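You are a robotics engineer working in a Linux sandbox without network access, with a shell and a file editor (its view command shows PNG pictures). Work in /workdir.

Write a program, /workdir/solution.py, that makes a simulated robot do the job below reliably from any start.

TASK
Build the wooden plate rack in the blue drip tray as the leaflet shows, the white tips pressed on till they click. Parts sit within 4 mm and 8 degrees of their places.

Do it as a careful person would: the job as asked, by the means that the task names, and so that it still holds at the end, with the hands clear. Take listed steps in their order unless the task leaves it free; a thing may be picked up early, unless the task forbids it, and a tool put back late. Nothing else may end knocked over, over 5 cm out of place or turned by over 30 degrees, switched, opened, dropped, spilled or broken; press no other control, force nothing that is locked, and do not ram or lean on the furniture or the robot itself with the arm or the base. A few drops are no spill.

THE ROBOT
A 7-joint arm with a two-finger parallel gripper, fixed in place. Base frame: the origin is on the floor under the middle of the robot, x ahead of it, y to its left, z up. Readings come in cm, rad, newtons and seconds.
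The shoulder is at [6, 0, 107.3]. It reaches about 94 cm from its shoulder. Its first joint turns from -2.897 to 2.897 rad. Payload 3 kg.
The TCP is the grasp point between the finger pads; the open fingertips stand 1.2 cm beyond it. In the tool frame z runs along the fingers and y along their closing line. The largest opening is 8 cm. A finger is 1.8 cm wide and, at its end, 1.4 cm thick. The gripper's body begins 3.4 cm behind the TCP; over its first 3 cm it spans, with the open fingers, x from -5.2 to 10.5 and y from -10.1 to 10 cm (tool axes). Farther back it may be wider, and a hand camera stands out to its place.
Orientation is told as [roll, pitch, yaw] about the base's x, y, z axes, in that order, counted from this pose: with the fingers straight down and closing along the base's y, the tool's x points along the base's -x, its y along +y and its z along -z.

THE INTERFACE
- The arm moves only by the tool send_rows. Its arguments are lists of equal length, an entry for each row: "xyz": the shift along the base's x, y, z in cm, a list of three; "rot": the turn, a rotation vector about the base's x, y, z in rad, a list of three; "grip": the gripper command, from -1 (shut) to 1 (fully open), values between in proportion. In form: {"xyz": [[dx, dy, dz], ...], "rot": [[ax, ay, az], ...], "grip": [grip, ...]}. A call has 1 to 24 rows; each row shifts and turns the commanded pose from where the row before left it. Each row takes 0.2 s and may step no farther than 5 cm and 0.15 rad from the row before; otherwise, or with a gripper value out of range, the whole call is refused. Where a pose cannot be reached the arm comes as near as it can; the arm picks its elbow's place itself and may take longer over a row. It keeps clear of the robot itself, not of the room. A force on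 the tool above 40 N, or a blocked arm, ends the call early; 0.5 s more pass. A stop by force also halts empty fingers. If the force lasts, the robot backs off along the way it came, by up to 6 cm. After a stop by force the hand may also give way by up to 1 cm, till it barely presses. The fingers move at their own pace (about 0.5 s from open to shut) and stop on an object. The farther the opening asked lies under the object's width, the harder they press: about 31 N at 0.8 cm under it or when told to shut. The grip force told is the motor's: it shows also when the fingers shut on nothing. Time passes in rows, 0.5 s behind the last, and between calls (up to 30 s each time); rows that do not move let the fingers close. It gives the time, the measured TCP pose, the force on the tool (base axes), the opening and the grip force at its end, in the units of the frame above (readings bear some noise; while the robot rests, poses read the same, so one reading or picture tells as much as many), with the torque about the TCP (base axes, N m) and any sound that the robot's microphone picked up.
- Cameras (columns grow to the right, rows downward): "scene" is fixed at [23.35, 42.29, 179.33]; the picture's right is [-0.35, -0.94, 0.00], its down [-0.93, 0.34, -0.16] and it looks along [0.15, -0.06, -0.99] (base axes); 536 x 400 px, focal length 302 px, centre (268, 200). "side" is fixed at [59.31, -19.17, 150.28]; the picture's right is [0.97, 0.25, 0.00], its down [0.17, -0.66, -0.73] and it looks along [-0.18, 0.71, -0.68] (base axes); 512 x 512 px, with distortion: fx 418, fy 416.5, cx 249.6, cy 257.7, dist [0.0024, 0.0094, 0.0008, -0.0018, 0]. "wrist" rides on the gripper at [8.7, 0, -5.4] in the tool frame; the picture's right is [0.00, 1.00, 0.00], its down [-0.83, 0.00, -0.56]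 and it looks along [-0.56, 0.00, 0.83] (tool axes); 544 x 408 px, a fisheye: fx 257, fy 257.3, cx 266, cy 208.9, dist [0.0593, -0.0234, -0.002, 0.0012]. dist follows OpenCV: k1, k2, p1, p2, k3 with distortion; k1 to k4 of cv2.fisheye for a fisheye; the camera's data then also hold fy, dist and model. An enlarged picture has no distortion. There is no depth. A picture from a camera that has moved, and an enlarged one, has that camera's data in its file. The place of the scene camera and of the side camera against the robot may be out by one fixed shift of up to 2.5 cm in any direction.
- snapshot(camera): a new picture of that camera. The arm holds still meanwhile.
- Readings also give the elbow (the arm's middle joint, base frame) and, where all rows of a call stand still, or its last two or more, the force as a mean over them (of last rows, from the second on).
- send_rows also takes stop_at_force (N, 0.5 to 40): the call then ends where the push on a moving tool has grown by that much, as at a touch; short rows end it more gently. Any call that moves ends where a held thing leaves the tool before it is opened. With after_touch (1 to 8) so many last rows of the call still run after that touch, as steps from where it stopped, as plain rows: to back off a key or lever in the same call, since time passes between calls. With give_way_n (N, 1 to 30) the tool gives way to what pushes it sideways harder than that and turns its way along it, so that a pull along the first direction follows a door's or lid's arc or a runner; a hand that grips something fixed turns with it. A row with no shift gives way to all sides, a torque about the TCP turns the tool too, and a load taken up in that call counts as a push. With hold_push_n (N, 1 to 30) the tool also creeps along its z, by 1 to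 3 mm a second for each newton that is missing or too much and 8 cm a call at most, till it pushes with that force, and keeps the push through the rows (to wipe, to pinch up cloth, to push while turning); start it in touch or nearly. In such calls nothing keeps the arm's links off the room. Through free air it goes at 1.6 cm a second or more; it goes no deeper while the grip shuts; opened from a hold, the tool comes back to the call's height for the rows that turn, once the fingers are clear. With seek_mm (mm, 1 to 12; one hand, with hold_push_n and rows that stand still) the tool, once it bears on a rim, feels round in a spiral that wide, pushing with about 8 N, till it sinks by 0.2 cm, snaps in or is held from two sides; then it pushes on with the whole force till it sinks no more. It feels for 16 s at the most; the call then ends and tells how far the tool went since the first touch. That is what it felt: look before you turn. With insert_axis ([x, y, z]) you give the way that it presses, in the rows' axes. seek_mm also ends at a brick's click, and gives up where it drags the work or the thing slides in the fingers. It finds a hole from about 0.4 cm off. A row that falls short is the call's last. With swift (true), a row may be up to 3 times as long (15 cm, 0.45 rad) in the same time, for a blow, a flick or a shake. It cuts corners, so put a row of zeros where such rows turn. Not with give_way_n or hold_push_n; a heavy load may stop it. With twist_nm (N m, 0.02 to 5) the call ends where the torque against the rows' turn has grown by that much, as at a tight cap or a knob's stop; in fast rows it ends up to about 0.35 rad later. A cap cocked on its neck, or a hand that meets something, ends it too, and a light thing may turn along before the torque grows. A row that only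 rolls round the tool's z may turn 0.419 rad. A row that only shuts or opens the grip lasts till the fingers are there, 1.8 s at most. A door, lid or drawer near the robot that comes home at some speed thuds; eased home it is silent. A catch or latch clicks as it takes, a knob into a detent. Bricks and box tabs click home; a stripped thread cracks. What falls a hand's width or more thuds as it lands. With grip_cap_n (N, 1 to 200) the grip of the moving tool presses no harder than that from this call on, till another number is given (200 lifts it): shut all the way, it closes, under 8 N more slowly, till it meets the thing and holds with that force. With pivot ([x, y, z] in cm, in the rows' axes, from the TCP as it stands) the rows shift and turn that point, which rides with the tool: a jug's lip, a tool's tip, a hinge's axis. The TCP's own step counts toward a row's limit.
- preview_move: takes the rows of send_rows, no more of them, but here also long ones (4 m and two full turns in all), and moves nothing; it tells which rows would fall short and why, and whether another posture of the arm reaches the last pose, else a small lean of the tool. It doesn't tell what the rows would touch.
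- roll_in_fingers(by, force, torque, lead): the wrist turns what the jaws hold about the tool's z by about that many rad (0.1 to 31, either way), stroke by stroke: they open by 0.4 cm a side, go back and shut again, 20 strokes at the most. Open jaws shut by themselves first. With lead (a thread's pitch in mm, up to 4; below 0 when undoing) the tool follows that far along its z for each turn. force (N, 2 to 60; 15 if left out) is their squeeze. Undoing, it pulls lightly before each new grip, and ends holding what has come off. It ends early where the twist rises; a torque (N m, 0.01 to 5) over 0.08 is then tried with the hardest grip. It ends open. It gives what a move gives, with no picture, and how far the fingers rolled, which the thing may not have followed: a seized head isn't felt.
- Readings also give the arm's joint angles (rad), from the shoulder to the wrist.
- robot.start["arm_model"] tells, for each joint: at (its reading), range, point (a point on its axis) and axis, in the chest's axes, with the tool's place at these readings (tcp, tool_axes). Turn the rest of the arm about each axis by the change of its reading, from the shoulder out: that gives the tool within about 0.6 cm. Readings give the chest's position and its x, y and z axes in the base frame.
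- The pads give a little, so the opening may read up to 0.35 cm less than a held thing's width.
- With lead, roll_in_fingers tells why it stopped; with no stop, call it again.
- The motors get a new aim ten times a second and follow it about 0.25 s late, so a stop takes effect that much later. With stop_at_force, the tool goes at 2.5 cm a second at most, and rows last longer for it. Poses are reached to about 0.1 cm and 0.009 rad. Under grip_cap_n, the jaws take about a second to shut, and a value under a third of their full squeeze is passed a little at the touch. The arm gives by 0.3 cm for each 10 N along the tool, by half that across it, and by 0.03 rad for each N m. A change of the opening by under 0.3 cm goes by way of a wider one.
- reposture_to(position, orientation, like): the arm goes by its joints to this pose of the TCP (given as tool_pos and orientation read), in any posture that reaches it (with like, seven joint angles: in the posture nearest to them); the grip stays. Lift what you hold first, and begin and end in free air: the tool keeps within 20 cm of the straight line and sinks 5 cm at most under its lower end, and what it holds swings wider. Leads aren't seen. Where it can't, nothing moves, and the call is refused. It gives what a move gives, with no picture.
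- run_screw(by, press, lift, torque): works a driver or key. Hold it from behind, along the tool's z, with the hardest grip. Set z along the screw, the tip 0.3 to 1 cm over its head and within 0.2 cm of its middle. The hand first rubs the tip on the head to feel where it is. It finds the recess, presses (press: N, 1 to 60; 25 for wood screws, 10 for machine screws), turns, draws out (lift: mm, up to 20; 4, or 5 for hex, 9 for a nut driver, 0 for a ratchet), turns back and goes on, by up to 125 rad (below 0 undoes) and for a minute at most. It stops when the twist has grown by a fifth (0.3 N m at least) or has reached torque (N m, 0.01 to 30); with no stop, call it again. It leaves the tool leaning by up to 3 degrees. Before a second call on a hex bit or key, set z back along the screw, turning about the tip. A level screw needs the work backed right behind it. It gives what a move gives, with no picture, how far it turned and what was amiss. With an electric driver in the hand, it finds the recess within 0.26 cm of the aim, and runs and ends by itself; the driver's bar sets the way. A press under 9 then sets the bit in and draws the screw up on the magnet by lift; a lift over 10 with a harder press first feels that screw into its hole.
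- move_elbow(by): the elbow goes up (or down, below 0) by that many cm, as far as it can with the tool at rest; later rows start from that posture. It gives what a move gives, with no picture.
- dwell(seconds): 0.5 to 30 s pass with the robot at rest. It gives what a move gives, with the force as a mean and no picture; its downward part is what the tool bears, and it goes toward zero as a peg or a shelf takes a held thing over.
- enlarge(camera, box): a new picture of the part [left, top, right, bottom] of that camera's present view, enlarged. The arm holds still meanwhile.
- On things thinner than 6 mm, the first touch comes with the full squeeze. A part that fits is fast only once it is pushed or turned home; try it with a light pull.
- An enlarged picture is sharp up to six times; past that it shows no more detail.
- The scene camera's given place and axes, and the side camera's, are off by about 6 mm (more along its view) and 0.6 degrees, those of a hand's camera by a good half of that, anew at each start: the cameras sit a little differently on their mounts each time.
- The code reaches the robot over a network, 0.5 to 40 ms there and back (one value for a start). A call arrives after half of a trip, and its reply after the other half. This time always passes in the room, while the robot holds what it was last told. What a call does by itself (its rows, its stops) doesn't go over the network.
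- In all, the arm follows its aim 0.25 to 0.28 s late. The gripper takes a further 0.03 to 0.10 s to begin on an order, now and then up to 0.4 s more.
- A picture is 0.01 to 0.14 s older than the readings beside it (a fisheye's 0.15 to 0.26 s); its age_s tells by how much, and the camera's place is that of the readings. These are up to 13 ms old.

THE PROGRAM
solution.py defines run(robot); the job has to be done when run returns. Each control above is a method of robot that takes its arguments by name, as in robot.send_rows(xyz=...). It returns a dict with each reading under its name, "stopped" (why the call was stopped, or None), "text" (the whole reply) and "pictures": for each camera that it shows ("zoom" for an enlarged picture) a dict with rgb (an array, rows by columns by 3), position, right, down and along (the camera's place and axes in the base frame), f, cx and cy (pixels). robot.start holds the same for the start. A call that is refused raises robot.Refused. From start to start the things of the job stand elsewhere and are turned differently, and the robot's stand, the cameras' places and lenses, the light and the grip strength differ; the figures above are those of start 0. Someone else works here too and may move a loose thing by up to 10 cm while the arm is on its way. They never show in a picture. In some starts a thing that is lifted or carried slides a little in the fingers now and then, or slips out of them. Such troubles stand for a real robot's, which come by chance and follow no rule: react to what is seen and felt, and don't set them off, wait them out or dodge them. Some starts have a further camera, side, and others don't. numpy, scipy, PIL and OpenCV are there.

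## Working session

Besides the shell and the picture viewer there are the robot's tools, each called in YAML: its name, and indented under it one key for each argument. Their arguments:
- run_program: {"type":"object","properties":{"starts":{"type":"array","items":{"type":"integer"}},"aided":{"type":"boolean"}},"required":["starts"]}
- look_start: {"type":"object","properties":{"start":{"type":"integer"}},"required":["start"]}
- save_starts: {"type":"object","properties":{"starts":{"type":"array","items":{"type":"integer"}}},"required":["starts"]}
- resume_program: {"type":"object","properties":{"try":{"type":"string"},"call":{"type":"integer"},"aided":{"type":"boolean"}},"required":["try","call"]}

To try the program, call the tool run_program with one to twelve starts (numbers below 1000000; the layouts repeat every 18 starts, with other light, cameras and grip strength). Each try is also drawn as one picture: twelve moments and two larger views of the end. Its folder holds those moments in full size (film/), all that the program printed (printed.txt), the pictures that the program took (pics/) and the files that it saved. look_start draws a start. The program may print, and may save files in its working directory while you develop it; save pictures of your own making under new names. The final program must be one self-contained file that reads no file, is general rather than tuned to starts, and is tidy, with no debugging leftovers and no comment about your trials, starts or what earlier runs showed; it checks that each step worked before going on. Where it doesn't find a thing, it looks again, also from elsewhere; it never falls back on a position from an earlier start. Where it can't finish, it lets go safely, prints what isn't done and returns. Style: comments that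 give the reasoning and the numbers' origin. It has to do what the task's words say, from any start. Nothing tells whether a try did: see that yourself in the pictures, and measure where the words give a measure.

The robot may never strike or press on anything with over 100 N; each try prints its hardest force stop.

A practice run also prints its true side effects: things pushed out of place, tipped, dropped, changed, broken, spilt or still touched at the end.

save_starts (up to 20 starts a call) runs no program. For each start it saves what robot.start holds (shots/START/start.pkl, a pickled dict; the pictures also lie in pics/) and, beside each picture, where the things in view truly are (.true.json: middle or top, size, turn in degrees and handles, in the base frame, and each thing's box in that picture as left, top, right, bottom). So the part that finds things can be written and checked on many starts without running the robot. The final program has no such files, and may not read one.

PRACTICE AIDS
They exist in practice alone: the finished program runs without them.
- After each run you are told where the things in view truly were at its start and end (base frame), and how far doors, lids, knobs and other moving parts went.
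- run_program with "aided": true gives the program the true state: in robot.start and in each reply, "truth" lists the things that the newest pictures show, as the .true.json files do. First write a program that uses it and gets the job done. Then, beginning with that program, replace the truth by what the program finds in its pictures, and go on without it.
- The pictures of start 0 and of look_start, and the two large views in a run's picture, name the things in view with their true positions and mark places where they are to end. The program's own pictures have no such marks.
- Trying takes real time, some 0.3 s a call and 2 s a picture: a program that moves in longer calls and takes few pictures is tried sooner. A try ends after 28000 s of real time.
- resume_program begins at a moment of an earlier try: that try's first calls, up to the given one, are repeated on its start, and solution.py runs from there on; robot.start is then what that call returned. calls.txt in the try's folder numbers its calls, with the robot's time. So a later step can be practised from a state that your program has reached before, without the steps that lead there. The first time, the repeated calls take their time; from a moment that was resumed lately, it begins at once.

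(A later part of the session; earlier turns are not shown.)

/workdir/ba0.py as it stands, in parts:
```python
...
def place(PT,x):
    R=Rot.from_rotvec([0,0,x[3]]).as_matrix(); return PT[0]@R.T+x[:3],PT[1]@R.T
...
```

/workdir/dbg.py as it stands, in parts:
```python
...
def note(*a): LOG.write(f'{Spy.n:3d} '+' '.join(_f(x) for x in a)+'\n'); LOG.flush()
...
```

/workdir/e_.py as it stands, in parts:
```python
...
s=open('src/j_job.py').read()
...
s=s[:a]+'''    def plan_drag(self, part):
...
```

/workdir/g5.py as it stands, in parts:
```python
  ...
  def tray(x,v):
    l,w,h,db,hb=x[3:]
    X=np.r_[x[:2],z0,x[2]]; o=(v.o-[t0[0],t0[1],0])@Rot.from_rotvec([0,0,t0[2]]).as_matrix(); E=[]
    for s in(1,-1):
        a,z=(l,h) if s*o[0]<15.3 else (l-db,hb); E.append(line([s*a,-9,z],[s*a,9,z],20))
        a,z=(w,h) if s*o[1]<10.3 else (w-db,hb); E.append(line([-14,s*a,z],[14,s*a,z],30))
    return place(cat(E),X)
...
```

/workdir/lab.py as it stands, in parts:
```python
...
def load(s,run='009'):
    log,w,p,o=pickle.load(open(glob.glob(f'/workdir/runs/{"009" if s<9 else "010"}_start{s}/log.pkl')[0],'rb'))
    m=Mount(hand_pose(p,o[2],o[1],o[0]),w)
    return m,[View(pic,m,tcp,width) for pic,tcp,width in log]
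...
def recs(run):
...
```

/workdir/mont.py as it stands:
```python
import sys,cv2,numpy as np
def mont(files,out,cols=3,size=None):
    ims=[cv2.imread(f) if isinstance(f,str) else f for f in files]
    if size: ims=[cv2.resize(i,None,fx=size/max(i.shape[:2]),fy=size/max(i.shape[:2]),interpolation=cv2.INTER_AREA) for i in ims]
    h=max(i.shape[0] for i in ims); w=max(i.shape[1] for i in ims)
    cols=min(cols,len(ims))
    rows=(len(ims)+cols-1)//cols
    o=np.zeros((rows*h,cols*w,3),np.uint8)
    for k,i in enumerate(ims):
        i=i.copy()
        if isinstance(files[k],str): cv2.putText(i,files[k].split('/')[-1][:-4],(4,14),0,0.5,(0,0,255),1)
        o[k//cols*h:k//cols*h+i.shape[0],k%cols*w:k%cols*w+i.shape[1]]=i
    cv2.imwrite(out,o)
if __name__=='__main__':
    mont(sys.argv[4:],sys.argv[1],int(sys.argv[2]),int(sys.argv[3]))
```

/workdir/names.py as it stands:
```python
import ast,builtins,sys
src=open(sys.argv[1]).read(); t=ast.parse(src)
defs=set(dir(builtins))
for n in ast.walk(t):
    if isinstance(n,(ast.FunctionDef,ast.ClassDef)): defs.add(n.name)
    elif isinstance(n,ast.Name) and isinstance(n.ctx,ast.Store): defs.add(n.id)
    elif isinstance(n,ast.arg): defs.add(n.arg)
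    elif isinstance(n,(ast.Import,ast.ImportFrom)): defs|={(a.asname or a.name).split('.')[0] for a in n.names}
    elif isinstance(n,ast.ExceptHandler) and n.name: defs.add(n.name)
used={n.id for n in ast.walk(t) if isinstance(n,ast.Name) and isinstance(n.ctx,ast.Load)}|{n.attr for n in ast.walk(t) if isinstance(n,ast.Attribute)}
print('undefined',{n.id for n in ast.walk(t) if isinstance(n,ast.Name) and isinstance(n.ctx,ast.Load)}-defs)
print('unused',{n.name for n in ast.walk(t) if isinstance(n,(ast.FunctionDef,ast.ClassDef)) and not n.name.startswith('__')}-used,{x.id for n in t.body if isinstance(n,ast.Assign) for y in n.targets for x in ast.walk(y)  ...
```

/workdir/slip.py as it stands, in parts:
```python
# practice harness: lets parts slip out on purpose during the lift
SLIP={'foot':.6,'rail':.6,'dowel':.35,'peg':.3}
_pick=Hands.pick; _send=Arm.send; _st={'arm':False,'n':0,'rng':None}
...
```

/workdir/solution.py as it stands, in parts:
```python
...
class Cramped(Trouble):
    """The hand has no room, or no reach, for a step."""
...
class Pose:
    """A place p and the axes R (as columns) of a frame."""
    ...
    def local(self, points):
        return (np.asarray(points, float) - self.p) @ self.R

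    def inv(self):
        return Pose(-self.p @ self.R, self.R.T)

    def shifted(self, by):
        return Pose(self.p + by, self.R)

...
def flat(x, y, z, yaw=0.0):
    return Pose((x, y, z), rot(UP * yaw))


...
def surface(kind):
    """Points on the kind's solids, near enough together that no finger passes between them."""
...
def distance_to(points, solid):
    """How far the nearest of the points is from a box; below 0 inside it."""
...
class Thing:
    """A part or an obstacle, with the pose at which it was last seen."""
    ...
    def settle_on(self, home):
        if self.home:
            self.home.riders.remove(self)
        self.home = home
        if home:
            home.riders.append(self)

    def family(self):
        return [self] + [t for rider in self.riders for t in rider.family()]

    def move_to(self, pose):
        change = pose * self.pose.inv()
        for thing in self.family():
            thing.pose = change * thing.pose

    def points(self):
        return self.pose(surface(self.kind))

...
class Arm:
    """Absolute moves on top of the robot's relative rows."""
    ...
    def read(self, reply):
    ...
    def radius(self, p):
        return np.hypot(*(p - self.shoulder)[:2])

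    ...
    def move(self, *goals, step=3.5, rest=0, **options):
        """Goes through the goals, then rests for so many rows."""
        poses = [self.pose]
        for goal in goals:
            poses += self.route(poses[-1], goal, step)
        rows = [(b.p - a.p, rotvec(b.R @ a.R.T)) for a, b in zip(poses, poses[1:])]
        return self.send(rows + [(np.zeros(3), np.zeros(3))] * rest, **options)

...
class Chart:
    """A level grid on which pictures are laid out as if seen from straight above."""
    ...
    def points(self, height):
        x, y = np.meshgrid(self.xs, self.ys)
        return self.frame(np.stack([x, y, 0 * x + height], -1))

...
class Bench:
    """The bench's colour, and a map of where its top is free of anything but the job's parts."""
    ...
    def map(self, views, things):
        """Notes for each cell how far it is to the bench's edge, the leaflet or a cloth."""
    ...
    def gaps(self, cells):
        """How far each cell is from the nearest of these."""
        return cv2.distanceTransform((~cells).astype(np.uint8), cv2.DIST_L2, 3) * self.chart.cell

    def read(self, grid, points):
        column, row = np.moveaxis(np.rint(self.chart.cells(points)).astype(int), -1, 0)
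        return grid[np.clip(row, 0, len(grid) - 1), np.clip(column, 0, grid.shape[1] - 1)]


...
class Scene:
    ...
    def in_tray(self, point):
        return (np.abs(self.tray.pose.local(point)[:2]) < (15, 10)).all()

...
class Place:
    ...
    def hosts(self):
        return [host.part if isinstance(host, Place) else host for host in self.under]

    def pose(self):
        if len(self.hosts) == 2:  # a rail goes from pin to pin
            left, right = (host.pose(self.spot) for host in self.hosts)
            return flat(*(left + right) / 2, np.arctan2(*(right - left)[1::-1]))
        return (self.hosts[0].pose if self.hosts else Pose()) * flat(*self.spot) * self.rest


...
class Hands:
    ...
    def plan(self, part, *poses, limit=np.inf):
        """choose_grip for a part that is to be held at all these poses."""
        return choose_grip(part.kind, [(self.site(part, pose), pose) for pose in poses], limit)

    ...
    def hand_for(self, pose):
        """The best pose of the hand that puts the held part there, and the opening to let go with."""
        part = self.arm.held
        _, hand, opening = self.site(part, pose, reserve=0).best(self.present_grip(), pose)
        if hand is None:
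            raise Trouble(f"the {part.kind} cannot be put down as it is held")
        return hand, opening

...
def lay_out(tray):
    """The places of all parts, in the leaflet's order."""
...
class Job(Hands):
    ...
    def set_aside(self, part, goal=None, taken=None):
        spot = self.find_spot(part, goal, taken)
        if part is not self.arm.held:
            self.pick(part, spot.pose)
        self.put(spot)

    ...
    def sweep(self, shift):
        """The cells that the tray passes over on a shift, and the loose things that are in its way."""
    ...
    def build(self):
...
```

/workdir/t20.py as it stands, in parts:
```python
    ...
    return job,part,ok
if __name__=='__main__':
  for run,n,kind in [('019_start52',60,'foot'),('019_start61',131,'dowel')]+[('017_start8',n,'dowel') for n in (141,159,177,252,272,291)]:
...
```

```bash
cd /workdir && head -c 2500 t18.py; echo ------; head -c 1500 t21.py; echo -----; head -c 2500 t17.py; grep -h "followed\|no longer" runs/01[89]*/notes.txt | cut -c1-80
```

```text
from lab import *
def note(*a): pass
ims=[]
for run,ns in (('017_start8',(159,177,252,291,333,369)),('019_start61',(131,))):
    R=recs(run); keys=sorted(R); V0=[R[n][0] for n in keys[:6]]
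    for n in ns:
        i=keys.index(n); V=[R[k][0] for k in keys[i:i+3]]; K=R[n][1]; tray=K[0]; bench=Bench(R[keys[8]][1][0],V0)
        c=V[0].camera; mid=c.p-c.R[:,2]*(c.p[2]-tray.pose.p[2])/c.R[2,2]
        ch=Chart(flat(*mid),16,16,.15); im,seen=ch.lay(V,1.0,[t for t in K if t.kind not in('tray','ring','stand')]); c=im-bench.colour
        f=lambda a,lo,hi:cv2.cvtColor((ramp(a,lo,hi)*255*seen).astype(np.uint8),cv2.COLOR_GRAY2BGR)
        ims+=[f(c[...,0],-1,.25),f(c[...,1],-.05,.25),f(c[...,2],-.1,.4),f(wooden(c)*ramp(c[...,0],-.45,-.25),0,1)]
        S=[t for t in K if t.kind=='stand']; p=np.rint(ch.cells(min(S,key=lambda t:np.linalg.norm(t.pose.p-mid)).pose((0,2.5,2.7)))).astype(int).clip(0,212); print(run,n,'stand',c[p[1],p[0]])
mont(ims,'/tmp/m.png',8)
------
from t20 import *
job,part,ok=job_for('019_start61',131,'dowel'); arm=job.arm
print(part.pose.R[:,2],arm.outward(part.centre),arm.radius(part.centre))
print(sorted([(round(arm.slack(p*g.pose),1),np.round(hand_angles(p*g.pose),2).tolist(),round(arm.twist(p*g.pose),1)) for g in grips('dowel',1) for p in [part.pose]])[-8:])
R=recs('017_start8'); sc,V=mk(R,141)
ch=Chart(flat(54.87,58.45,sc.bench.top+.4),10,10,.1); im,seen=ch.lay(V,.5,[t for t in sc.things if t.kind not in('tray','ring','stand')]); c=im-sc.bench.colour
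print(c[100,100],seen[100,100],pale_wood(c)[100,100]); print(candidates('dowel',Chart(flat(54.87,58.45,sc.bench.top),10,10,.2),V,sc.bench,sc.things,1)[0][0])
-----
from lab import *
def note(*a): pass
R=recs('019_start52'); V=[R[n][0] for n in (60,62,64)]; K=R[64][1]
tray=K[0]; V0=[R[n][0] for n in (2,4,6,8,10,12)]
bench=Bench(tray,V0); top=tray.pose.p[2]
chart=Chart(flat(60,20,top),30,30,.2)
t0=time.time(); C=candidates('foot',chart,V,bench,K,6); print(time.time()-t0)
for l,g in C: print(l,g.p,g.yaw)
part=Thing('foot',Pose())
for l,g in C[:3]:
  for q in (0,1,3):
    for turn in (0,np.pi):
        t0=time.time(); part.pose=g*flat(0,0,0,turn)*rolled('foot',q)
        s=locate(on_bench(part,.3,.02),V,K); print(q,turn,np.round(s,2),round((s[0]-.4)*s[1]),part.pose(part.middle),round(time.time()-t0,2))
  print()
434 followed cup [78.39 44.71 73.96]
439 followed cup [78.40 44.71 73.96]
444 followed cup [78.39 44.71 73.96]
464 TROUBLE the cup is no longer where it was
425 TROUBLE the cup is no longer where it was
431 TROUBLE the cup is no longer where it was
437 TROUBLE the cup is no longer where it was
137 TROUBLE the rail is no longer where it was
442 TROUBLE the tip is no longer where it was
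520 TROUBLE the cup is no longer where it was
 52 TROUBLE the foot is no longer where it was
407 TROUBLE the tip is no longer where it was
```

```bash
cd /workdir && cat > mc.py <<'EOF'
# planner-only Monte Carlo: a loose thing is moved by up to 10 cm just before it is taken
from lab import *
import lab,os
lab.note=lambda *a:0
class Rb:
    class Refused(Exception): pass
def scene_of(run):
    f=f'/tmp/scene_{run}.pkl'
    if not os.path.exists(f):
        R=recs(run); keys=sorted(R); k0=[k for k in keys if len([t for t in R[k][1] if t.kind=='tip'])==2][0]
        K=R[k0][1]; V=[R[k][0] for k in keys[:6]]
        for v in V: v.mount=R[k0][0].mount
        b=Bench(K[0],V); b.map(V,K)
        pickle.dump(([(t.kind,t.pose.p,t.pose.R,K.index(t.home) if t.home else -1) for t in K],(b.top,b.chart.frame.p,b.chart.frame.R,b.colour,b.room,b.plain)),open(f,'wb'))
    return pickle.load(open(f,'rb'))
class Sim(Job):
    def __init__(s,run,seed,kind):
        n=int(run.split('start')[1]); rb=Rb(); rb.start=pickle.load(open(f'shots/{n%18}/start.pkl','rb')); super().__init__(rb)
        T,B=scene_of(run); sc=s.scene; sc.things=[Thing(k,Pose(p,R)) for k,p,R,_ in T]
        for t,x in zip(sc.things,T):
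            if x[3]>=0: t.settle_on(sc.things[x[3]])
        sc.tray,sc.ring=sc.things[:2]; b=sc.bench=Bench.__new__(Bench); b.top,p,R,b.colour,b.room,b.plain=B; b.chart=Chart(Pose(p,R),58,33,.25)
        s.places=lay_out(sc.tray); s.rng=np.random.default_rng(seed); s.kind=kind; s.skip=int(s.rng.integers(2)) if kind!='cup' else 0; s.log=[]; s.done=False
        sc.snapshot=lambda:None; sc.survey=lambda:None
    def travel(s,g): pass
    def mover(s,t):
        sc=s.scene; old=t.pose; pts=np.vstack([o.points() for o in sc.things if o not in t.family()])
        for _ in range(200):
            a=s.rng.uniform(0,2*np.pi); d=s.rng.uniform(3,10); new=flat(*(old.p+d*np.array([np.cos(a),np.sin(a),0])),old.yaw+s.rng.uniform(-.1,.1))
            loc=new.local(pts); loc[:,2]=.3
            if distance_to(loc,t.solids[0])>.3 and sc.bench.read(sc.bench.room,new(surface(t.kind))).min()>.3 and not sc.in_tray(new.p) and sc.arm.radius(new.p)<max(sc.arm.radius(old.p),82):
                t.move_to(new); s.log.append(('moved',t.kind,np.round(sc.tray.pose.local(new.p)[:2]).tolist(),round(sc.arm.radius(new.p)))); return
    def pick(s,part,goal):
        root=part.home if part.home and part.home.kind=='stand' else part
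        if root.kind==s.kind and not s.done:
            s.skip-=1
            if s.skip<0: s.done=True; s.mover(root)
        _,g,h,o=s.plan(part,part.pose,goal())
        if g is None: raise Cramped('no way '+part.kind)
        s.arm.pose=h; s.arm.width=g.width-.1; part.settle_on(None); s.arm.hold(part,h.inv()*part.pose)
    def put(s,place):
        part=s.arm.held; s.hand_for(place.pose()); s.arm.hold(None); part.pose=place.pose(); part.settle_on(place.hosts[0] if place.hosts else None)
        if place not in s.places: s.log.append(('aside',part.kind))
    def is_in_place(s,p,v): return True
    def stroke(s,part,poses): part.move_to(part.pose.shifted(poses[-1].p-poses[0].p)); s.log.append('drag')
    def slide_tray(s,shift):
        swept,in_way=s.sweep(shift)
        for t in in_way: s.set_aside(t,taken=s.scene.bench.gaps(swept)<1.3)
        r=s.scene.ring
        if s.plan(r,r.pose,r.pose.shifted(shift))[1] is None: raise Cramped('ring')
        s.scene.tray.move_to(s.scene.tray.pose.shifted(shift)); s.drawn+=shift; s.log.append(('slide',round(np.linalg.norm(shift),1)))
import io,contextlib
runs=sorted({int(r.split('start')[1])%18:r for r in sorted(os.listdir('runs')) if r[:3] in('018','019')}.items())
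if __name__=='__main__':
  for seed in range(int(sys.argv[1]),int(sys.argv[2]),int(sys.argv[3])):
    lay,run=runs[seed%18]; kind=('foot','rail','stand','tip','cup')[seed//18%5]; t0=time.time(); j=Sim(run,seed,kind); out=io.StringIO()
    with contextlib.redirect_stdout(out):
        try: j.build(); ok=np.linalg.norm(j.drawn)<5
        except GivenUp: ok=False
    print(seed,lay,'ok' if ok else 'FAIL',sum(p.part is not None for p in j.places),j.log,set(out.getvalue().split('\n'))-{''},round(time.time()-t0),flush=True)
EOF
cat >> slip.py <<'EOF'

_hold=Arm.hold
def hold(self,part,seat=None):
    if part is None and self.held is not None and self.held.kind in('peg','tip') and not getattr(self.held,'leant',0) and _st['rng'].random()<.5:
        self.held.leant=1; a=_st['rng'].uniform(0,6.28); note('LEAN',self.held.kind); _hold(self,None)
        self.move(self.pose.shifted(.8*np.array([np.cos(a),np.sin(a),0])),step=.2,rest=2,stop_at_force=4)
    _hold(self,part,seat)
Arm.hold=hold
EOF
sed -i "s/SLIP={'foot':.6,'rail':.6,'dowel':.35,'peg':.3}/SLIP={'foot':.3,'rail':.3,'dowel':.35,'peg':.15}/" slip.py
cat src/*.py dbg.py slip.py > solution.py; python3 names.py solution.py
(OMP_NUM_THREADS=1 timeout 400 python3 mc.py 0 6 1 2>&1 | tail -8)
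```

```text
undefined set()
unused set() set()
0 0 ok 19 [('moved', 'foot', [-22.0, -11.0], 69), ('slide', np.float64(4.0)), ('slide', np.float64(1.5))] set() 36
1 1 ok 19 [('moved', 'foot', [-18.0, 3.0], 77)] set() 24
2 2 ok 19 [('moved', 'foot', [21.0, 0.0], 73)] set() 26
3 3 ok 19 [('moved', 'foot', [20.0, -7.0], 64)] set() 24
4 4 ok 19 [('moved', 'foot', [22.0, -4.0], 75), ('aside', 'rail'), ('slide', np.float64(8.0)), ('slide', np.float64(5.5))] set() 42
5 5 ok 19 [('moved', 'foot', [-20.0, -1.0], 71)] set() 24
```

```bash
cd /workdir && mkdir -p /tmp/mc && cp -r src /tmp/mc/ && (OMP_NUM_THREADS=1 nohup python3 mc.py 6 180 1 > mc1.txt 2>&1 &)
```

```text
(no output)
```

run_program:
  starts: [76,78,80,81,82,83]

```text
start 76: the program ran to its end; ended at 2144 s after 1096 calls; force stops 10, the hardest at 57 N; side effects: prack dowel0 on the floor; picture: runs/025_start76/film.png
truly, at the start (base frame, cm): blue drip tray middle [62.8, 52.0, 74.8], turned -48.0 degrees; rack foot middle [48.8, 68.5, 76.0], turned -55.0 degrees; rack rail middle [45.0, 39.7, 75.0], turned -39.0 degrees; pale dowel middle [27.6, 63.7, 78.8], turned -42.0 degrees; pale dowel middle [31.3, 60.3, 78.8], turned -42.0 degrees; pale dowel middle [31.0, 67.4, 78.8], turned -42.0 degrees; pale dowel middle [34.7, 64.0, 78.8], turned -42.0 degrees; pale dowel middle [34.4, 71.1, 78.8], turned -42.0 degrees; dark peg middle [38.1, 67.7, 80.5], turned -42.0 degrees; rack foot middle [78.6, 36.0, 76.0], turned -46.0 degrees; rack rail middle [53.4, 39.3, 75.0], turned -47.0 degrees; pale dowel middle [72.4, 20.9, 78.8], turned -39.0 degrees; pale dowel middle [76.3, 17.7, 78.8], turned -39.0 degrees; pale dowel middle [75.5, 24.8, 78.8], turned -39.0 degrees;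 pale dowel middle [79.4, 21.6, 78.8], turned -39.0 degrees; pale dowel middle [78.7, 28.7, 78.8], turned -39.0 degrees
truly, at the end (base frame, cm): blue drip tray middle [61.0, 50.3, 74.8], turned -49.0 degrees; rack foot middle [52.6, 59.6, 76.4], turned -49.0 degrees; rack rail middle [66.5, 55.2, 77.8], turned 132.0 degrees; pale dowel middle [13.8, 43.7, 0.5], turned 20.0 degrees; pale dowel middle [66.5, 55.2, 81.3], turned -48.0 degrees; pale dowel middle [60.5, 61.9, 81.3], turned -95.0 degrees; pale dowel middle [26.4, 58.6, 74.5], turned 60.0 degrees; pale dowel middle [63.5, 58.6, 81.3], turned -137.0 degrees; dark peg middle [47.7, 55.3, 80.8], turned -48.0 degrees; rack foot middle [69.3, 41.0, 76.4], turned -48.0 degrees; rack rail middle [61.3, 50.6, 77.8], turned -48.0 degrees; pale dowel middle [72.5, 48.5, 81.3], turned -33.0 degrees; pale dowel middle [69.5, 51.9, 81.3], turned -47.0 degrees; pale dowel middle [64.3, 47.3, 81.3], turned 28.0 degrees; pale dowel middle [61.3, 50.6, 81.3], turned -168.0 degrees; pale dowel middle [58.3, 54.0, 81.3], turned -108.0 degrees
Trouble: the rail has slipped out of the fingers.
Trouble: the rail has slipped out of the fingers.
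Trouble: the dowel has slipped out of the fingers.
The lost dowel is not to be seen.
The lost dowel is not to be seen.
Trouble: the dowel has slipped out of the fingers.
The lost dowel is not to be seen.
The lost dowel is not to be seen.
Trouble: the dowel has slipped out of the fingers.
The lost dowel is not to be seen.
solution.py:1676: UserWarning: Gimbal lock detected. Setting third angle to zero since it is not possible to uniquely determine all angles.
  grip, hand = self.approach(part, goal)
Trouble: the dowel touched something over its place.
Trouble: the dowel did not go in.
Trouble: the dowel touched something over its place.
Trouble: the arm was stopped on its way (stopped in row 1: the force on the tool passed its limit at 40 N (the readings are from after the stop); the commanded pose is now the measured one).
Trouble: the dowel touched something over its place.
Trouble: the arm was stopped on its way (stopped in row 2: the force on the tool passed its limit at 40 N (the readings are from after the stop); the commanded pose is now the measured one).
Trouble: the arm was stopped on its way (stopped in row 1: the force on the tool passed its limit at 40 N (the readings are from after the stop); the commanded pose is now the measured one).
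Trouble: the dowel did not go in.
Trouble: the dowel touched something over its place.
Trouble: the dowel touched something over its place.
Trouble: the dowel touched something over its place.
Trouble: the dowel is no longer where it was.
Trouble: the dowel has slipped out of the fingers.
Trouble: no dowel is left in sight.
Trouble: no dowel is left in sight.
Trouble: no dowel is left in sight.
Trouble: no dowel is left in sight.
Trouble: no dowel is left in sight.
Trouble: no dowel is left in sight.
missing ['dowel 1 of the front rail']
done 19 real 3217 cpu 439

start 78: the program ran to its end; ended at 839 s after 263 calls; force stops 0; side effects: none; picture: runs/025_start78/film.png
truly, at the start (base frame, cm): blue drip tray middle [55.2, 64.3, 74.8], turned -47.0 degrees; rack foot middle [37.9, 83.2, 76.0], turned -179.0 degrees; rack rail middle [40.0, 47.5, 75.0], turned -47.0 degrees; pale dowel middle [20.9, 66.5, 78.8], turned -37.0 degrees; pale dowel middle [24.9, 63.5, 78.8], turned -37.0 degrees; pale dowel middle [23.9, 70.5, 78.8], turned -37.0 degrees; pale dowel middle [27.9, 67.5, 78.8], turned -37.0 degrees; pale dowel middle [26.9, 74.5, 78.8], turned -37.0 degrees; dark peg middle [30.9, 71.4, 80.5], turned -37.0 degrees; rack foot middle [66.8, 47.7, 76.0], turned -45.0 degrees; rack rail middle [47.9, 47.1, 75.0], turned -41.0 degrees; pale dowel middle [58.1, 30.2, 78.8], turned -63.0 degrees; pale dowel middle [60.4, 25.7, 78.8], turned -63.0 degrees; pale dowel middle [62.5, 32.4, 78.8], turned -63.0 degrees; pale dowel middle [64.8, 28.0, 78.8], turned -63.0 degrees; pale dowel middle [67.0, 34.7, 78.8], turned -63.0 degrees
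truly, at the end (base frame, cm): blue drip tray middle [53.3, 63.0, 74.8], turned -45.0 degrees; rack foot middle [62.1, 54.3, 76.4], turned -45.0 degrees; rack rail middle [53.6, 63.4, 77.8], turned -45.0 degrees; pale dowel middle [20.9, 66.5, 78.8], turned -37.0 degrees; pale dowel middle [24.9, 63.5, 78.8], turned -37.0 degrees; pale dowel middle [23.9, 70.5, 78.8], turned -37.0 degrees; pale dowel middle [27.9, 67.5, 78.8], turned -37.0 degrees; pale dowel middle [26.9, 74.5, 78.8], turned -37.0 degrees; dark peg middle [30.9, 71.4, 80.5], turned -37.0 degrees; rack foot middle [44.5, 71.9, 76.4], turned -45.0 degrees; rack rail middle [43.0, 42.9, 75.0], turned -45.0 degrees; pale dowel middle [58.1, 30.2, 78.8], turned -63.0 degrees; pale dowel middle [60.4, 25.7, 78.8], turned -63.0 degrees; pale dowel middle [62.5, 32.4, 78.8], turned -63.0 degrees; pale dowel middle [64.8, 28.0, 78.8], turned -63.0 degrees; pale dowel middle [67.0, 34.7, 78.8], turned -63.0 degrees
Trouble: the foot has slipped out of the fingers.
Trouble: the rail has slipped out of the fingers.
Trouble: there is no way to take the rail.
Trouble: there is no way to take the rail.
Trouble: there is no way to take the rail.
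Trouble: there is no way to take the rail.
Trouble: there is no way to take the rail.
Trouble: there is no way to take the rail.
Trouble: the tray did not slide all the way.
Trouble: the tray did not slide all the way.
Trouble: the tray did not slide all the way.
missing ['back rail', 'dowel 1 of the back rail', 'dowel 2 of the back rail', 'dowel 3 of the back rail', 'dowel 4 of the back rail', 'dowel 5 of the back rail', 'dowel 1 of the front rail', 'dowel 2 of the front rail', 'dowel 3 of the front rail', 'dowel 4 of the front rail', 'dowel 5 of the front rail', 'left peg', 'right peg', 'left tip', 'right tip', 'cup']
done 3 real 1635 cpu 524

start 80: the program ran to its end; ended at 4165 s after 1112 calls; force stops 0; side effects: none; picture: runs/025_start80/film.png
truly, at the start (base frame, cm): blue drip tray middle [52.3, 62.1, 74.8], turned -45.0 degrees; rack foot middle [39.3, 75.9, 76.0], turned -42.0 degrees; rack rail middle [34.2, 51.6, 75.0], turned -47.0 degrees; pale dowel middle [20.2, 77.3, 78.8], turned -69.0 degrees; pale dowel middle [22.0, 72.6, 78.8], turned -69.0 degrees; pale dowel middle [24.8, 79.1, 78.8], turned -69.0 degrees; pale dowel middle [26.6, 74.4, 78.8], turned -69.0 degrees; pale dowel middle [29.5, 80.9, 78.8], turned -69.0 degrees; dark peg middle [31.3, 76.2, 80.5], turned -69.0 degrees; rack foot middle [61.1, 44.0, 76.0], turned -49.0 degrees; rack rail middle [42.3, 50.4, 75.0], turned -46.0 degrees; pale dowel middle [56.0, 27.8, 78.8], turned -43.0 degrees; pale dowel middle [59.7, 24.5, 78.8], turned -43.0 degrees; pale dowel middle [59.4, 31.5, 78.8], turned -43.0 degrees; pale dowel middle [63.1, 28.1, 78.8], turned -43.0 degrees; pale dowel middle [62.8, 35.2, 78.8], turned -43.0 degrees
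truly, at the end (base frame, cm): 
Trouble: the foot has slipped out of the fingers.
Trouble: the foot has slipped out of the fingers.
Trouble: the rail has slipped out of the fingers.
Trouble: the rail has slipped out of the fingers.
Trouble: there is no way to take the rail.
Trouble: there is no way to take the rail.
Trouble: there is no way to take the rail.
Trouble: there is no way to take the rail.
Trouble: there is no way to take the rail.
Trouble: the tray did not slide all the way.
missing ['back rail', 'dowel 1 of the back rail', 'dowel 2 of the back rail', 'dowel 3 of the back rail', 'dowel 4 of the back rail', 'dowel 5 of the back rail', 'dowel 1 of the front rail', 'dowel 2 of the front rail', 'dowel 3 of the front rail', 'dowel 4 of the front rail', 'dowel 5 of the front rail', 'left peg', 'right peg', 'left tip', 'right tip', 'cup']
done 3 real 5689 cpu 1956

start 81: the program ran to its end; ended at 1690 s after 765 calls; force stops 0; side effects: prack dowel5 on the floor; picture: runs/025_start81/film.png
truly, at the start (base frame, cm): blue drip tray middle [53.2, 47.9, 74.8], turned -48.0 degrees; rack foot middle [42.2, 68.2, 76.0], turned -47.0 degrees; rack rail middle [23.7, 48.0, 75.0], turned -42.0 degrees; pale dowel middle [19.1, 59.9, 78.8], turned -41.0 degrees; pale dowel middle [22.9, 56.6, 78.8], turned -41.0 degrees; pale dowel middle [22.4, 63.7, 78.8], turned -41.0 degrees; pale dowel middle [26.2, 60.4, 78.8], turned -41.0 degrees; pale dowel middle [25.7, 67.4, 78.8], turned -41.0 degrees; dark peg middle [29.4, 64.1, 80.5], turned -41.0 degrees; rack foot middle [65.3, 31.8, 76.0], turned -45.0 degrees; rack rail middle [43.8, 35.9, 75.0], turned -41.0 degrees; pale dowel middle [61.1, 20.4, 78.8], turned -41.0 degrees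; pale dowel middle [64.9, 17.1, 78.8], turned -41.0 degrees; pale dowel middle [64.4, 24.2, 78.8], turned -41.0 degrees; pale dowel middle [68.2, 20.8, 78.8], turned -41.0 degrees; pale dowel middle [67.7, 27.9, 78.8], turned -41.0 degrees
truly, at the end (base frame, cm): blue drip tray middle [53.2, 47.9, 74.8], turned -48.0 degrees; rack foot middle [44.9, 57.2, 76.4], turned -48.0 degrees; rack rail middle [58.7, 53.0, 77.8], turned -48.0 degrees; pale dowel middle [52.7, 59.7, 81.3], turned 87.0 degrees; pale dowel middle [58.7, 53.0, 81.3], turned -48.0 degrees; pale dowel middle [53.6, 48.3, 81.3], turned -93.0 degrees; pale dowel middle [50.5, 51.6, 81.3], turned 177.0 degrees; pale dowel middle [55.7, 56.3, 81.3], turned -78.0 degrees; dark peg middle [40.1, 52.8, 80.8], turned -49.0 degrees; rack foot middle [61.5, 38.6, 76.4], turned -48.0 degrees; rack rail middle [53.6, 48.3, 77.8], turned 132.0 degrees; pale dowel middle [53.4, 1.4, 0.5], turned -92.0 degrees; pale dowel middle [59.6, 41.6, 81.3], turned -18.0 degrees; pale dowel middle [61.7, 49.6, 81.3], turned -168.0 degrees; pale dowel middle [56.6, 45.0, 81.3], turned 117.0 degrees; pale dowel middle [64.8, 46.3, 81.3], turned -108.0 degrees
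Trouble: the foot has slipped out of the fingers.
Trouble: the rail has slipped out of the fingers.
Trouble: the rail is no longer where it was.
Trouble: the dowel has slipped out of the fingers.
The lost dowel is not to be seen.
The lost dowel is not to be seen.
The lost dowel is not to be seen.
Trouble: the dowel has slipped out of the fingers.
Trouble: the dowel has slipped out of the fingers.
Trouble: there is no way to take the dowel.
Trouble: the dowel is no longer where it was.
Trouble: the dowel is not where it lay.
The lost dowel is not to be seen.
Trouble: no dowel is left in sight.
Trouble: the dowel is no longer where it was.
Trouble: the dowel is not where it lay.
missing ['dowel 5 of the front rail']
done 19 real 2618 cpu 406

start 82: the program ran to its end; ended at 1179 s after 593 calls; force stops 0; side effects: none; picture: runs/025_start82/film.png
truly, at the start (base frame, cm): blue drip tray middle [54.2, 56.4, 74.8], turned -51.0 degrees; rack foot middle [41.2, 73.2, 76.0], turned 146.0 degrees; rack rail middle [38.0, 38.8, 75.0], turned -42.0 degrees; pale dowel middle [21.8, 70.0, 78.8], turned -45.0 degrees; pale dowel middle [25.3, 66.4, 78.8], turned -45.0 degrees; pale dowel middle [25.4, 73.5, 78.8], turned -45.0 degrees; pale dowel middle [28.9, 69.9, 78.8], turned -45.0 degrees; pale dowel middle [28.9, 77.0, 78.8], turned -45.0 degrees; dark peg middle [32.4, 73.4, 80.5], turned -45.0 degrees; rack foot middle [83.9, 41.7, 76.0], turned 37.0 degrees; rack rail middle [40.7, 45.1, 75.0], turned -48.0 degrees; pale dowel middle [57.2, 20.9, 78.8], turned -50.0 degrees; pale dowel middle [60.4, 17.1, 78.8], turned -50.0 degrees; pale dowel middle [61.1, 24.1, 78.8], turned -50.0 degrees; pale dowel middle [64.3, 20.3, 78.8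], turned -50.0 degrees; pale dowel middle [64.9, 27.3, 78.8], turned -50.0 degrees
truly, at the end (base frame, cm): blue drip tray middle [52.3, 54.8, 74.8], turned -50.0 degrees; rack foot middle [44.3, 64.5, 76.4], turned -50.0 degrees; rack rail middle [58.0, 59.8, 77.8], turned -50.0 degrees; pale dowel middle [58.5, 48.4, 81.3], turned 131.0 degrees; pale dowel middle [58.0, 59.8, 81.3], turned -50.0 degrees; pale dowel middle [52.2, 66.7, 81.3], turned -109.0 degrees; pale dowel middle [55.1, 63.2, 81.3], turned -171.0 degrees; pale dowel middle [47.0, 62.3, 81.3], turned -65.0 degrees; dark peg middle [39.3, 60.4, 80.8], turned -65.0 degrees; rack foot middle [60.4, 45.3, 76.4], turned -50.0 degrees; rack rail middle [52.8, 55.3, 77.8], turned -50.0 degrees; pale dowel middle [60.9, 56.3, 81.3], turned 10.0 degrees; pale dowel middle [52.7, 55.3, 81.3], turned -5.0 degrees; pale dowel middle [55.7, 51.9, 81.3], turned -110.0 degrees; pale dowel middle [49.9, 58.8, 81.3], turned 175.0 degrees; pale dowel middle [63.8, 52.8, 81.3], turned -110.0 degrees
Trouble: the foot has slipped out of the fingers.
Trouble: the dowel has slipped out of the fingers.
Trouble: the dowel 4 of the back rail did not go in.
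missing []
done 19 real 1909 cpu 196

start 83: the program ran to its end; ended at 1085 s after 566 calls; force stops 0; side effects: none; picture: runs/025_start83/film.png
truly, at the start (base frame, cm): blue drip tray middle [54.9, 55.6, 74.8], turned -48.0 degrees; rack foot middle [39.9, 68.0, 76.0], turned -45.0 degrees; rack rail middle [34.0, 44.8, 75.0], turned -47.0 degrees; pale dowel middle [25.0, 69.5, 78.8], turned -22.0 degrees; pale dowel middle [29.6, 67.6, 78.8], turned -22.0 degrees; pale dowel middle [26.8, 74.1, 78.8], turned -22.0 degrees; pale dowel middle [31.5, 72.3, 78.8], turned -22.0 degrees; pale dowel middle [28.7, 78.7, 78.8], turned -22.0 degrees; dark peg middle [33.3, 76.9, 80.5], turned -22.0 degrees; rack foot middle [69.6, 41.4, 76.0], turned -43.0 degrees; rack rail middle [44.3, 44.7, 75.0], turned -40.0 degrees; pale dowel middle [60.6, 21.6, 78.8], turned -36.0 degrees; pale dowel middle [64.6, 18.7, 78.8], turned -36.0 degrees; pale dowel middle [63.5, 25.6, 78.8], turned -36.0 degrees; pale dowel middle [67.5, 22.7, 78.8], turned -36.0 degrees; pale dowel middle [66.4, 29.7, 78.8], turned -36.0 degrees
truly, at the end (base frame, cm): blue drip tray middle [53.0, 54.0, 74.8], turned -48.0 degrees; rack foot middle [44.7, 63.3, 76.4], turned -47.0 degrees; rack rail middle [58.5, 59.2, 77.8], turned -48.0 degrees; pale dowel middle [55.5, 62.5, 81.3], turned -37.0 degrees; pale dowel middle [58.5, 59.2, 81.3], turned -47.0 degrees; pale dowel middle [53.4, 54.4, 81.3], turned -107.0 degrees; pale dowel middle [52.5, 65.8, 81.3], turned -168.0 degrees; pale dowel middle [47.3, 61.1, 81.3], turned 148.0 degrees; dark peg middle [56.7, 40.4, 80.8], turned -47.0 degrees; rack foot middle [61.5, 44.8, 76.4], turned -47.0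 degrees; rack rail middle [53.4, 54.5, 77.8], turned 132.0 degrees; pale dowel middle [61.5, 55.9, 81.3], turned 12.0 degrees; pale dowel middle [56.5, 51.1, 81.3], turned 13.0 degrees; pale dowel middle [59.5, 47.8, 81.3], turned -137.0 degrees; pale dowel middle [50.4, 57.8, 81.3], turned -168.0 degrees; pale dowel middle [64.6, 52.5, 81.3], turned -108.0 degrees
Trouble: the dowel has slipped out of the fingers.
Trouble: the dowel has slipped out of the fingers.
Trouble: the dowel has slipped out of the fingers.
Trouble: the dowel has slipped out of the fingers.
missing []
done 19 real 1761 cpu 178
```

```bash
cd /workdir; grep -c . mc1.txt; grep -v " ok " mc1.txt | cut -c1-260; for s in 78 80; do echo "--- $s"; awk '/front rail/{f=1} f' runs/025_start$s/notes.txt | grep -v "  start\|scan\|guess\|host\|seat\|near\|mouth" | cut -c1-170 | head -60; done
```

```text
166
--- 78
118 ===== front rail 331.50
118 shift (8.37 [-1.46 -1.37 0.000])
120 sight ring 0.46 169.00
120 pick ring [0.000 0.000 1.78] [0.000 0.000 0.000] 2.20 4.63 0.09
124 sight ring 0.56 105.00
127 slid [-1.83 -1.67 0.21] [-1.46 -1.37 0.000] (4.10 3.90 0.60)
130 tray after [-0.15 0.28 0.000] 0.01
132 sight rail 0.79 221.00
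132 pick rail [0.000 0.000 1.74] [0.000 -0.25 0.000] 4.00 16.21 1.58
136 sight rail 0.69 239.00
139 grip 2.17 25.70 (-0.60 0.30 -0.10) [0.098 -0.090 0.049]
140 DROP rail 2 0.02
141 TROUBLE the rail has slipped out of the fingers
157 recovered rail 0 [49.53 49.11 75.02] [0.000 0.000 1.00]
159 sight rail 0.84 221.00
159 pick rail [0.000 0.000 1.74] [0.000 -0.25 0.000] 4.00 21.75 1.37
163 sight rail 0.68 239.00
167 grip 2.18 25.00 (0.40 0.00 -0.10) [0.077 0.025 -0.091]
177 down 10 [-0.029 0.028 0.009] (-0.40 1.30 -0.60) [0.003 0.002 0.003]
180 after rail 0.69 223.00 [0.034 0.008 -0.000] -0.00
180 ===== back rail 508.90
180 shift (7.06 [-8.01 -7.54 0.000])
182 sight ring 0.58 169.00
182 pick ring [0.000 0.000 1.78] [0.000 0.000 0.000] 2.20 6.32 2.96
186 sight ring 0.63 69.00
191 slid [-8.20 -7.50 0.44] [-8.01 -7.54 0.000] (6.30 5.90 5.30)
194 tray after [-0.17 0.50 0.000] 0.03
194 drag rail inf None
194 TROUBLE there is no way to take the rail
195 shift (1.09 [0.000 0.000 0.000])
195 drag rail inf None
195 TROUBLE there is no way to take the rail
196 shift (1.09 [0.000 0.000 0.000])
196 drag rail inf None
196 TROUBLE there is no way to take the rail
197 shift (1.09 [0.000 0.000 0.000])
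197 drag rail inf None
197 TROUBLE there is no way to take the rail
198 shift (1.09 [0.000 0.000 0.000])
198 drag rail inf None
198 TROUBLE there is no way to take the rail
199 shift (1.09 [0.000 0.000 0.000])
199 drag rail inf None
199 TROUBLE there is no way to take the rail
201 sight ring 0.56 169.00
201 pick ring [0.000 0.000 1.78] [0.000 0.000 0.000] 2.20 16.45 2.96
205 sight ring 0.52 69.00
210 slid [3.48 3.24 -0.036] [7.70 6.99 0.000] (-0.10 0.60 0.40)
213 tray after [-0.071 -0.052 0.000] 0.01
213 TROUBLE the tray did not slide all the way
216 sight ring 0.56 169.00
216 pick ring [0.000 0.000 1.78] [0.000 0.000 0.000] 2.20 12.52 2.98
220 sight ring 0.53 63.00
224 slid [1.24 1.07 -0.006] [4.65 4.23 0.000] (0.10 0.60 0.30)
227 tray after [-0.017 0.21 0.000] 0.00
227 TROUBLE the tray did not slide all the way
230 sight ring 0.58 169.00
230 pick ring [0.000 0.000 1.78] [0.000 0.000 0.000] 2.20 11.38 2.98
234 sight ring 0.58 70.00
238 slid [2.02 1.86 -0.076] [3.89 3.56 0.000] (0.90 -0.60 0.00)
--- 80
123 ===== front rail 369.60
125 sight rail 0.77 260.00
125 pick rail [0.000 0.000 1.55] [0.000 0.000 0.000] 3.00 17.50 1.40
129 sight rail 0.77 252.00
134 grip 2.17 26.40 (0.10 -0.30 0.60) [0.078 0.066 -0.021]
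135 DROP rail 3 0.00
136 TROUBLE the rail has slipped out of the fingers
152 recovered rail 0 [42.11 50.51 75.00] [0.000 0.000 1.00]
154 sight rail 0.78 262.00
154 pick rail [0.000 0.000 1.55] [0.000 0.000 0.000] 3.00 17.50 1.40
158 sight rail 0.75 252.00
161 grip 2.20 25.60 (0.00 1.20 0.60) [-0.022 0.013 -0.051]
169 down 10 [-0.021 0.065 0.010] (0.30 0.10 -0.20) [0.002 0.002 -0.002]
172 after rail 0.69 260.00 [0.037 -0.074 0.000] -0.00
172 ===== back rail 502.90
172 shift (9.37 [-4.24 -4.25 0.000])
174 sight ring 0.59 169.00
174 pick ring [0.000 0.000 1.78] [0.000 0.000 0.000] 2.20 8.06 2.98
178 sight ring 0.54 64.00
182 slid [-4.43 -4.28 0.36] [-4.24 -4.25 0.000] (6.70 6.10 3.90)
185 tray after [-0.045 0.45 0.000] 0.01
187 sight rail 0.82 223.00
187 pick rail [0.000 0.000 1.74] [0.000 -0.25 0.000] 4.00 21.85 1.25
191 sight rail 0.67 238.00
194 grip 2.19 26.20 (-1.00 -0.10 0.40) [0.052 0.025 0.033]
195    extra {'heard': 'thud'}
195 DROP rail 4 0.00
196 TROUBLE the rail has slipped out of the fingers
212 recovered rail 3 [34.85 51.83 75.10] [-0.000 -1.00 -0.000]
212 shift (5.38 [0.000 0.000 0.000])
212 spot rail (0.54 15.66 2.04 2.01)
214 sight rail 0.84 114.00
214 pick rail [0.000 -0.45 1.00] [0.000 0.000 1.57] 3.20 20.20 1.13
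218 sight rail 0.88 106.00
221 grip 1.99 26.00 (-0.30 0.20 0.80) [0.021 0.010 0.029]
231 down 4 [0.017 0.002 0.018] (0.30 -0.10 -0.40) [0.003 0.001 0.002]
239 stroke -0.15
255 recovered rail 2 [38.77 44.70 75.00] [-0.000 0.000 -1.00]
261 stroke -0.14
277 recovered rail 1 [39.65 45.42 75.10] [0.000 1.00 0.000]
283 stroke -0.12
299 recovered rail 2 [38.81 44.75 75.00] [-0.000 0.000 -1.00]
305 stroke -0.12
321 recovered rail 1 [39.52 45.69 75.10] [0.000 1.00 0.000]
325 stroke -0.10
341 recovered rail 2 [38.96 45.00 75.00] [-0.000 0.000 -1.00]
347 stroke -0.16
363 recovered rail 1 [39.63 45.79 75.10] [-0.000 1.00 0.000]
369 stroke -0.12
385 recovered rail 2 [38.87 44.98 75.00] [0.000 0.000 -1.00]
385 TROUBLE there is no way to take the rail
386 shift (5.06 [0.000 0.000 0.000])
391 stroke -0.12
407 recovered rail 1 [39.71 45.62 75.10] [0.000 1.00 0.000]
413 stroke -0.14
429 recovered rail 2 [38.89 44.71 75.00] [0.000 0.000 -1.00]
434 stroke -0.14
450 recovered rail 1 [39.79 45.58 75.10] [0.000 1.00 0.000]
456 stroke -0.13
472 recovered rail 2 [39.08 44.83 75.00] [-0.000 0.000 -1.00]
```

```bash
cd /workdir && ls runs/025_start78/o0{18,19,20,21}*.jpg | tr '\n' ' '; ls runs/025_start80/o0{20,21,26,27}*.jpg | tr '\n' ' '; sed -n 205,212p runs/025_start78/calls.txt; grep -n "stopped\|extra" runs/025_start78/notes.txt | cut -c1-250 | tail; awk '$1==277' runs/025_start80/notes.txt | grep -v start; python3 mont.py m.png 3 600 runs/025_start78/o0182.jpg runs/025_start78/o0194.jpg runs/025_start78/o0213.jpg runs/025_start80/o0273.jpg runs/025_start80/o0275.jpg runs/025_start80/o0277.jpg
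```

```text
runs/025_start78/o0180.jpg runs/025_start78/o0182.jpg runs/025_start78/o0186.jpg runs/025_start78/o0194.jpg runs/025_start78/o0201.jpg runs/025_start78/o0205.jpg runs/025_start78/o0213.jpg runs/025_start78/o0216.jpg runs/025_start80/o0201.jpg runs/025_start80/o0203.jpg runs/025_start80/o0205.jpg runs/025_start80/o0208.jpg runs/025_start80/o0210.jpg runs/025_start80/o0212.jpg runs/025_start80/o0214.jpg runs/025_start80/o0218.jpg runs/025_start80/o0266.jpg runs/025_start80/o0268.jpg runs/025_start80/o0270.jpg runs/025_start80/o0273.jpg runs/025_start80/o0275.jpg runs/025_start80/o0277.jpg 205 745.0 s snapshot
206 746.1 s send_rows
207 747.0 s send_rows
208 748.4 s send_rows
209 749.7 s send_rows
210 753.9 s send_rows
211 754.8 s send_rows
212 757.3 s send_rows
24: 36    stopped: stopped in row 10: the held thing left the tool; the commanded pose is now the measured one 0.02 (62.90 52.69 91.74)
277 scan rail 33.30 -11.10
277 guess 0.66 628.00 1 [39.65 45.42 75.10] [0.000 1.00 0.000]
277 scan rail 38.43 -7.13
277 guess 0.54 878.00 3 [39.64 45.42 75.10] [0.000 -1.00 -0.000]
277 recovered rail 1 [39.65 45.42 75.10] [0.000 1.00 0.000]
```

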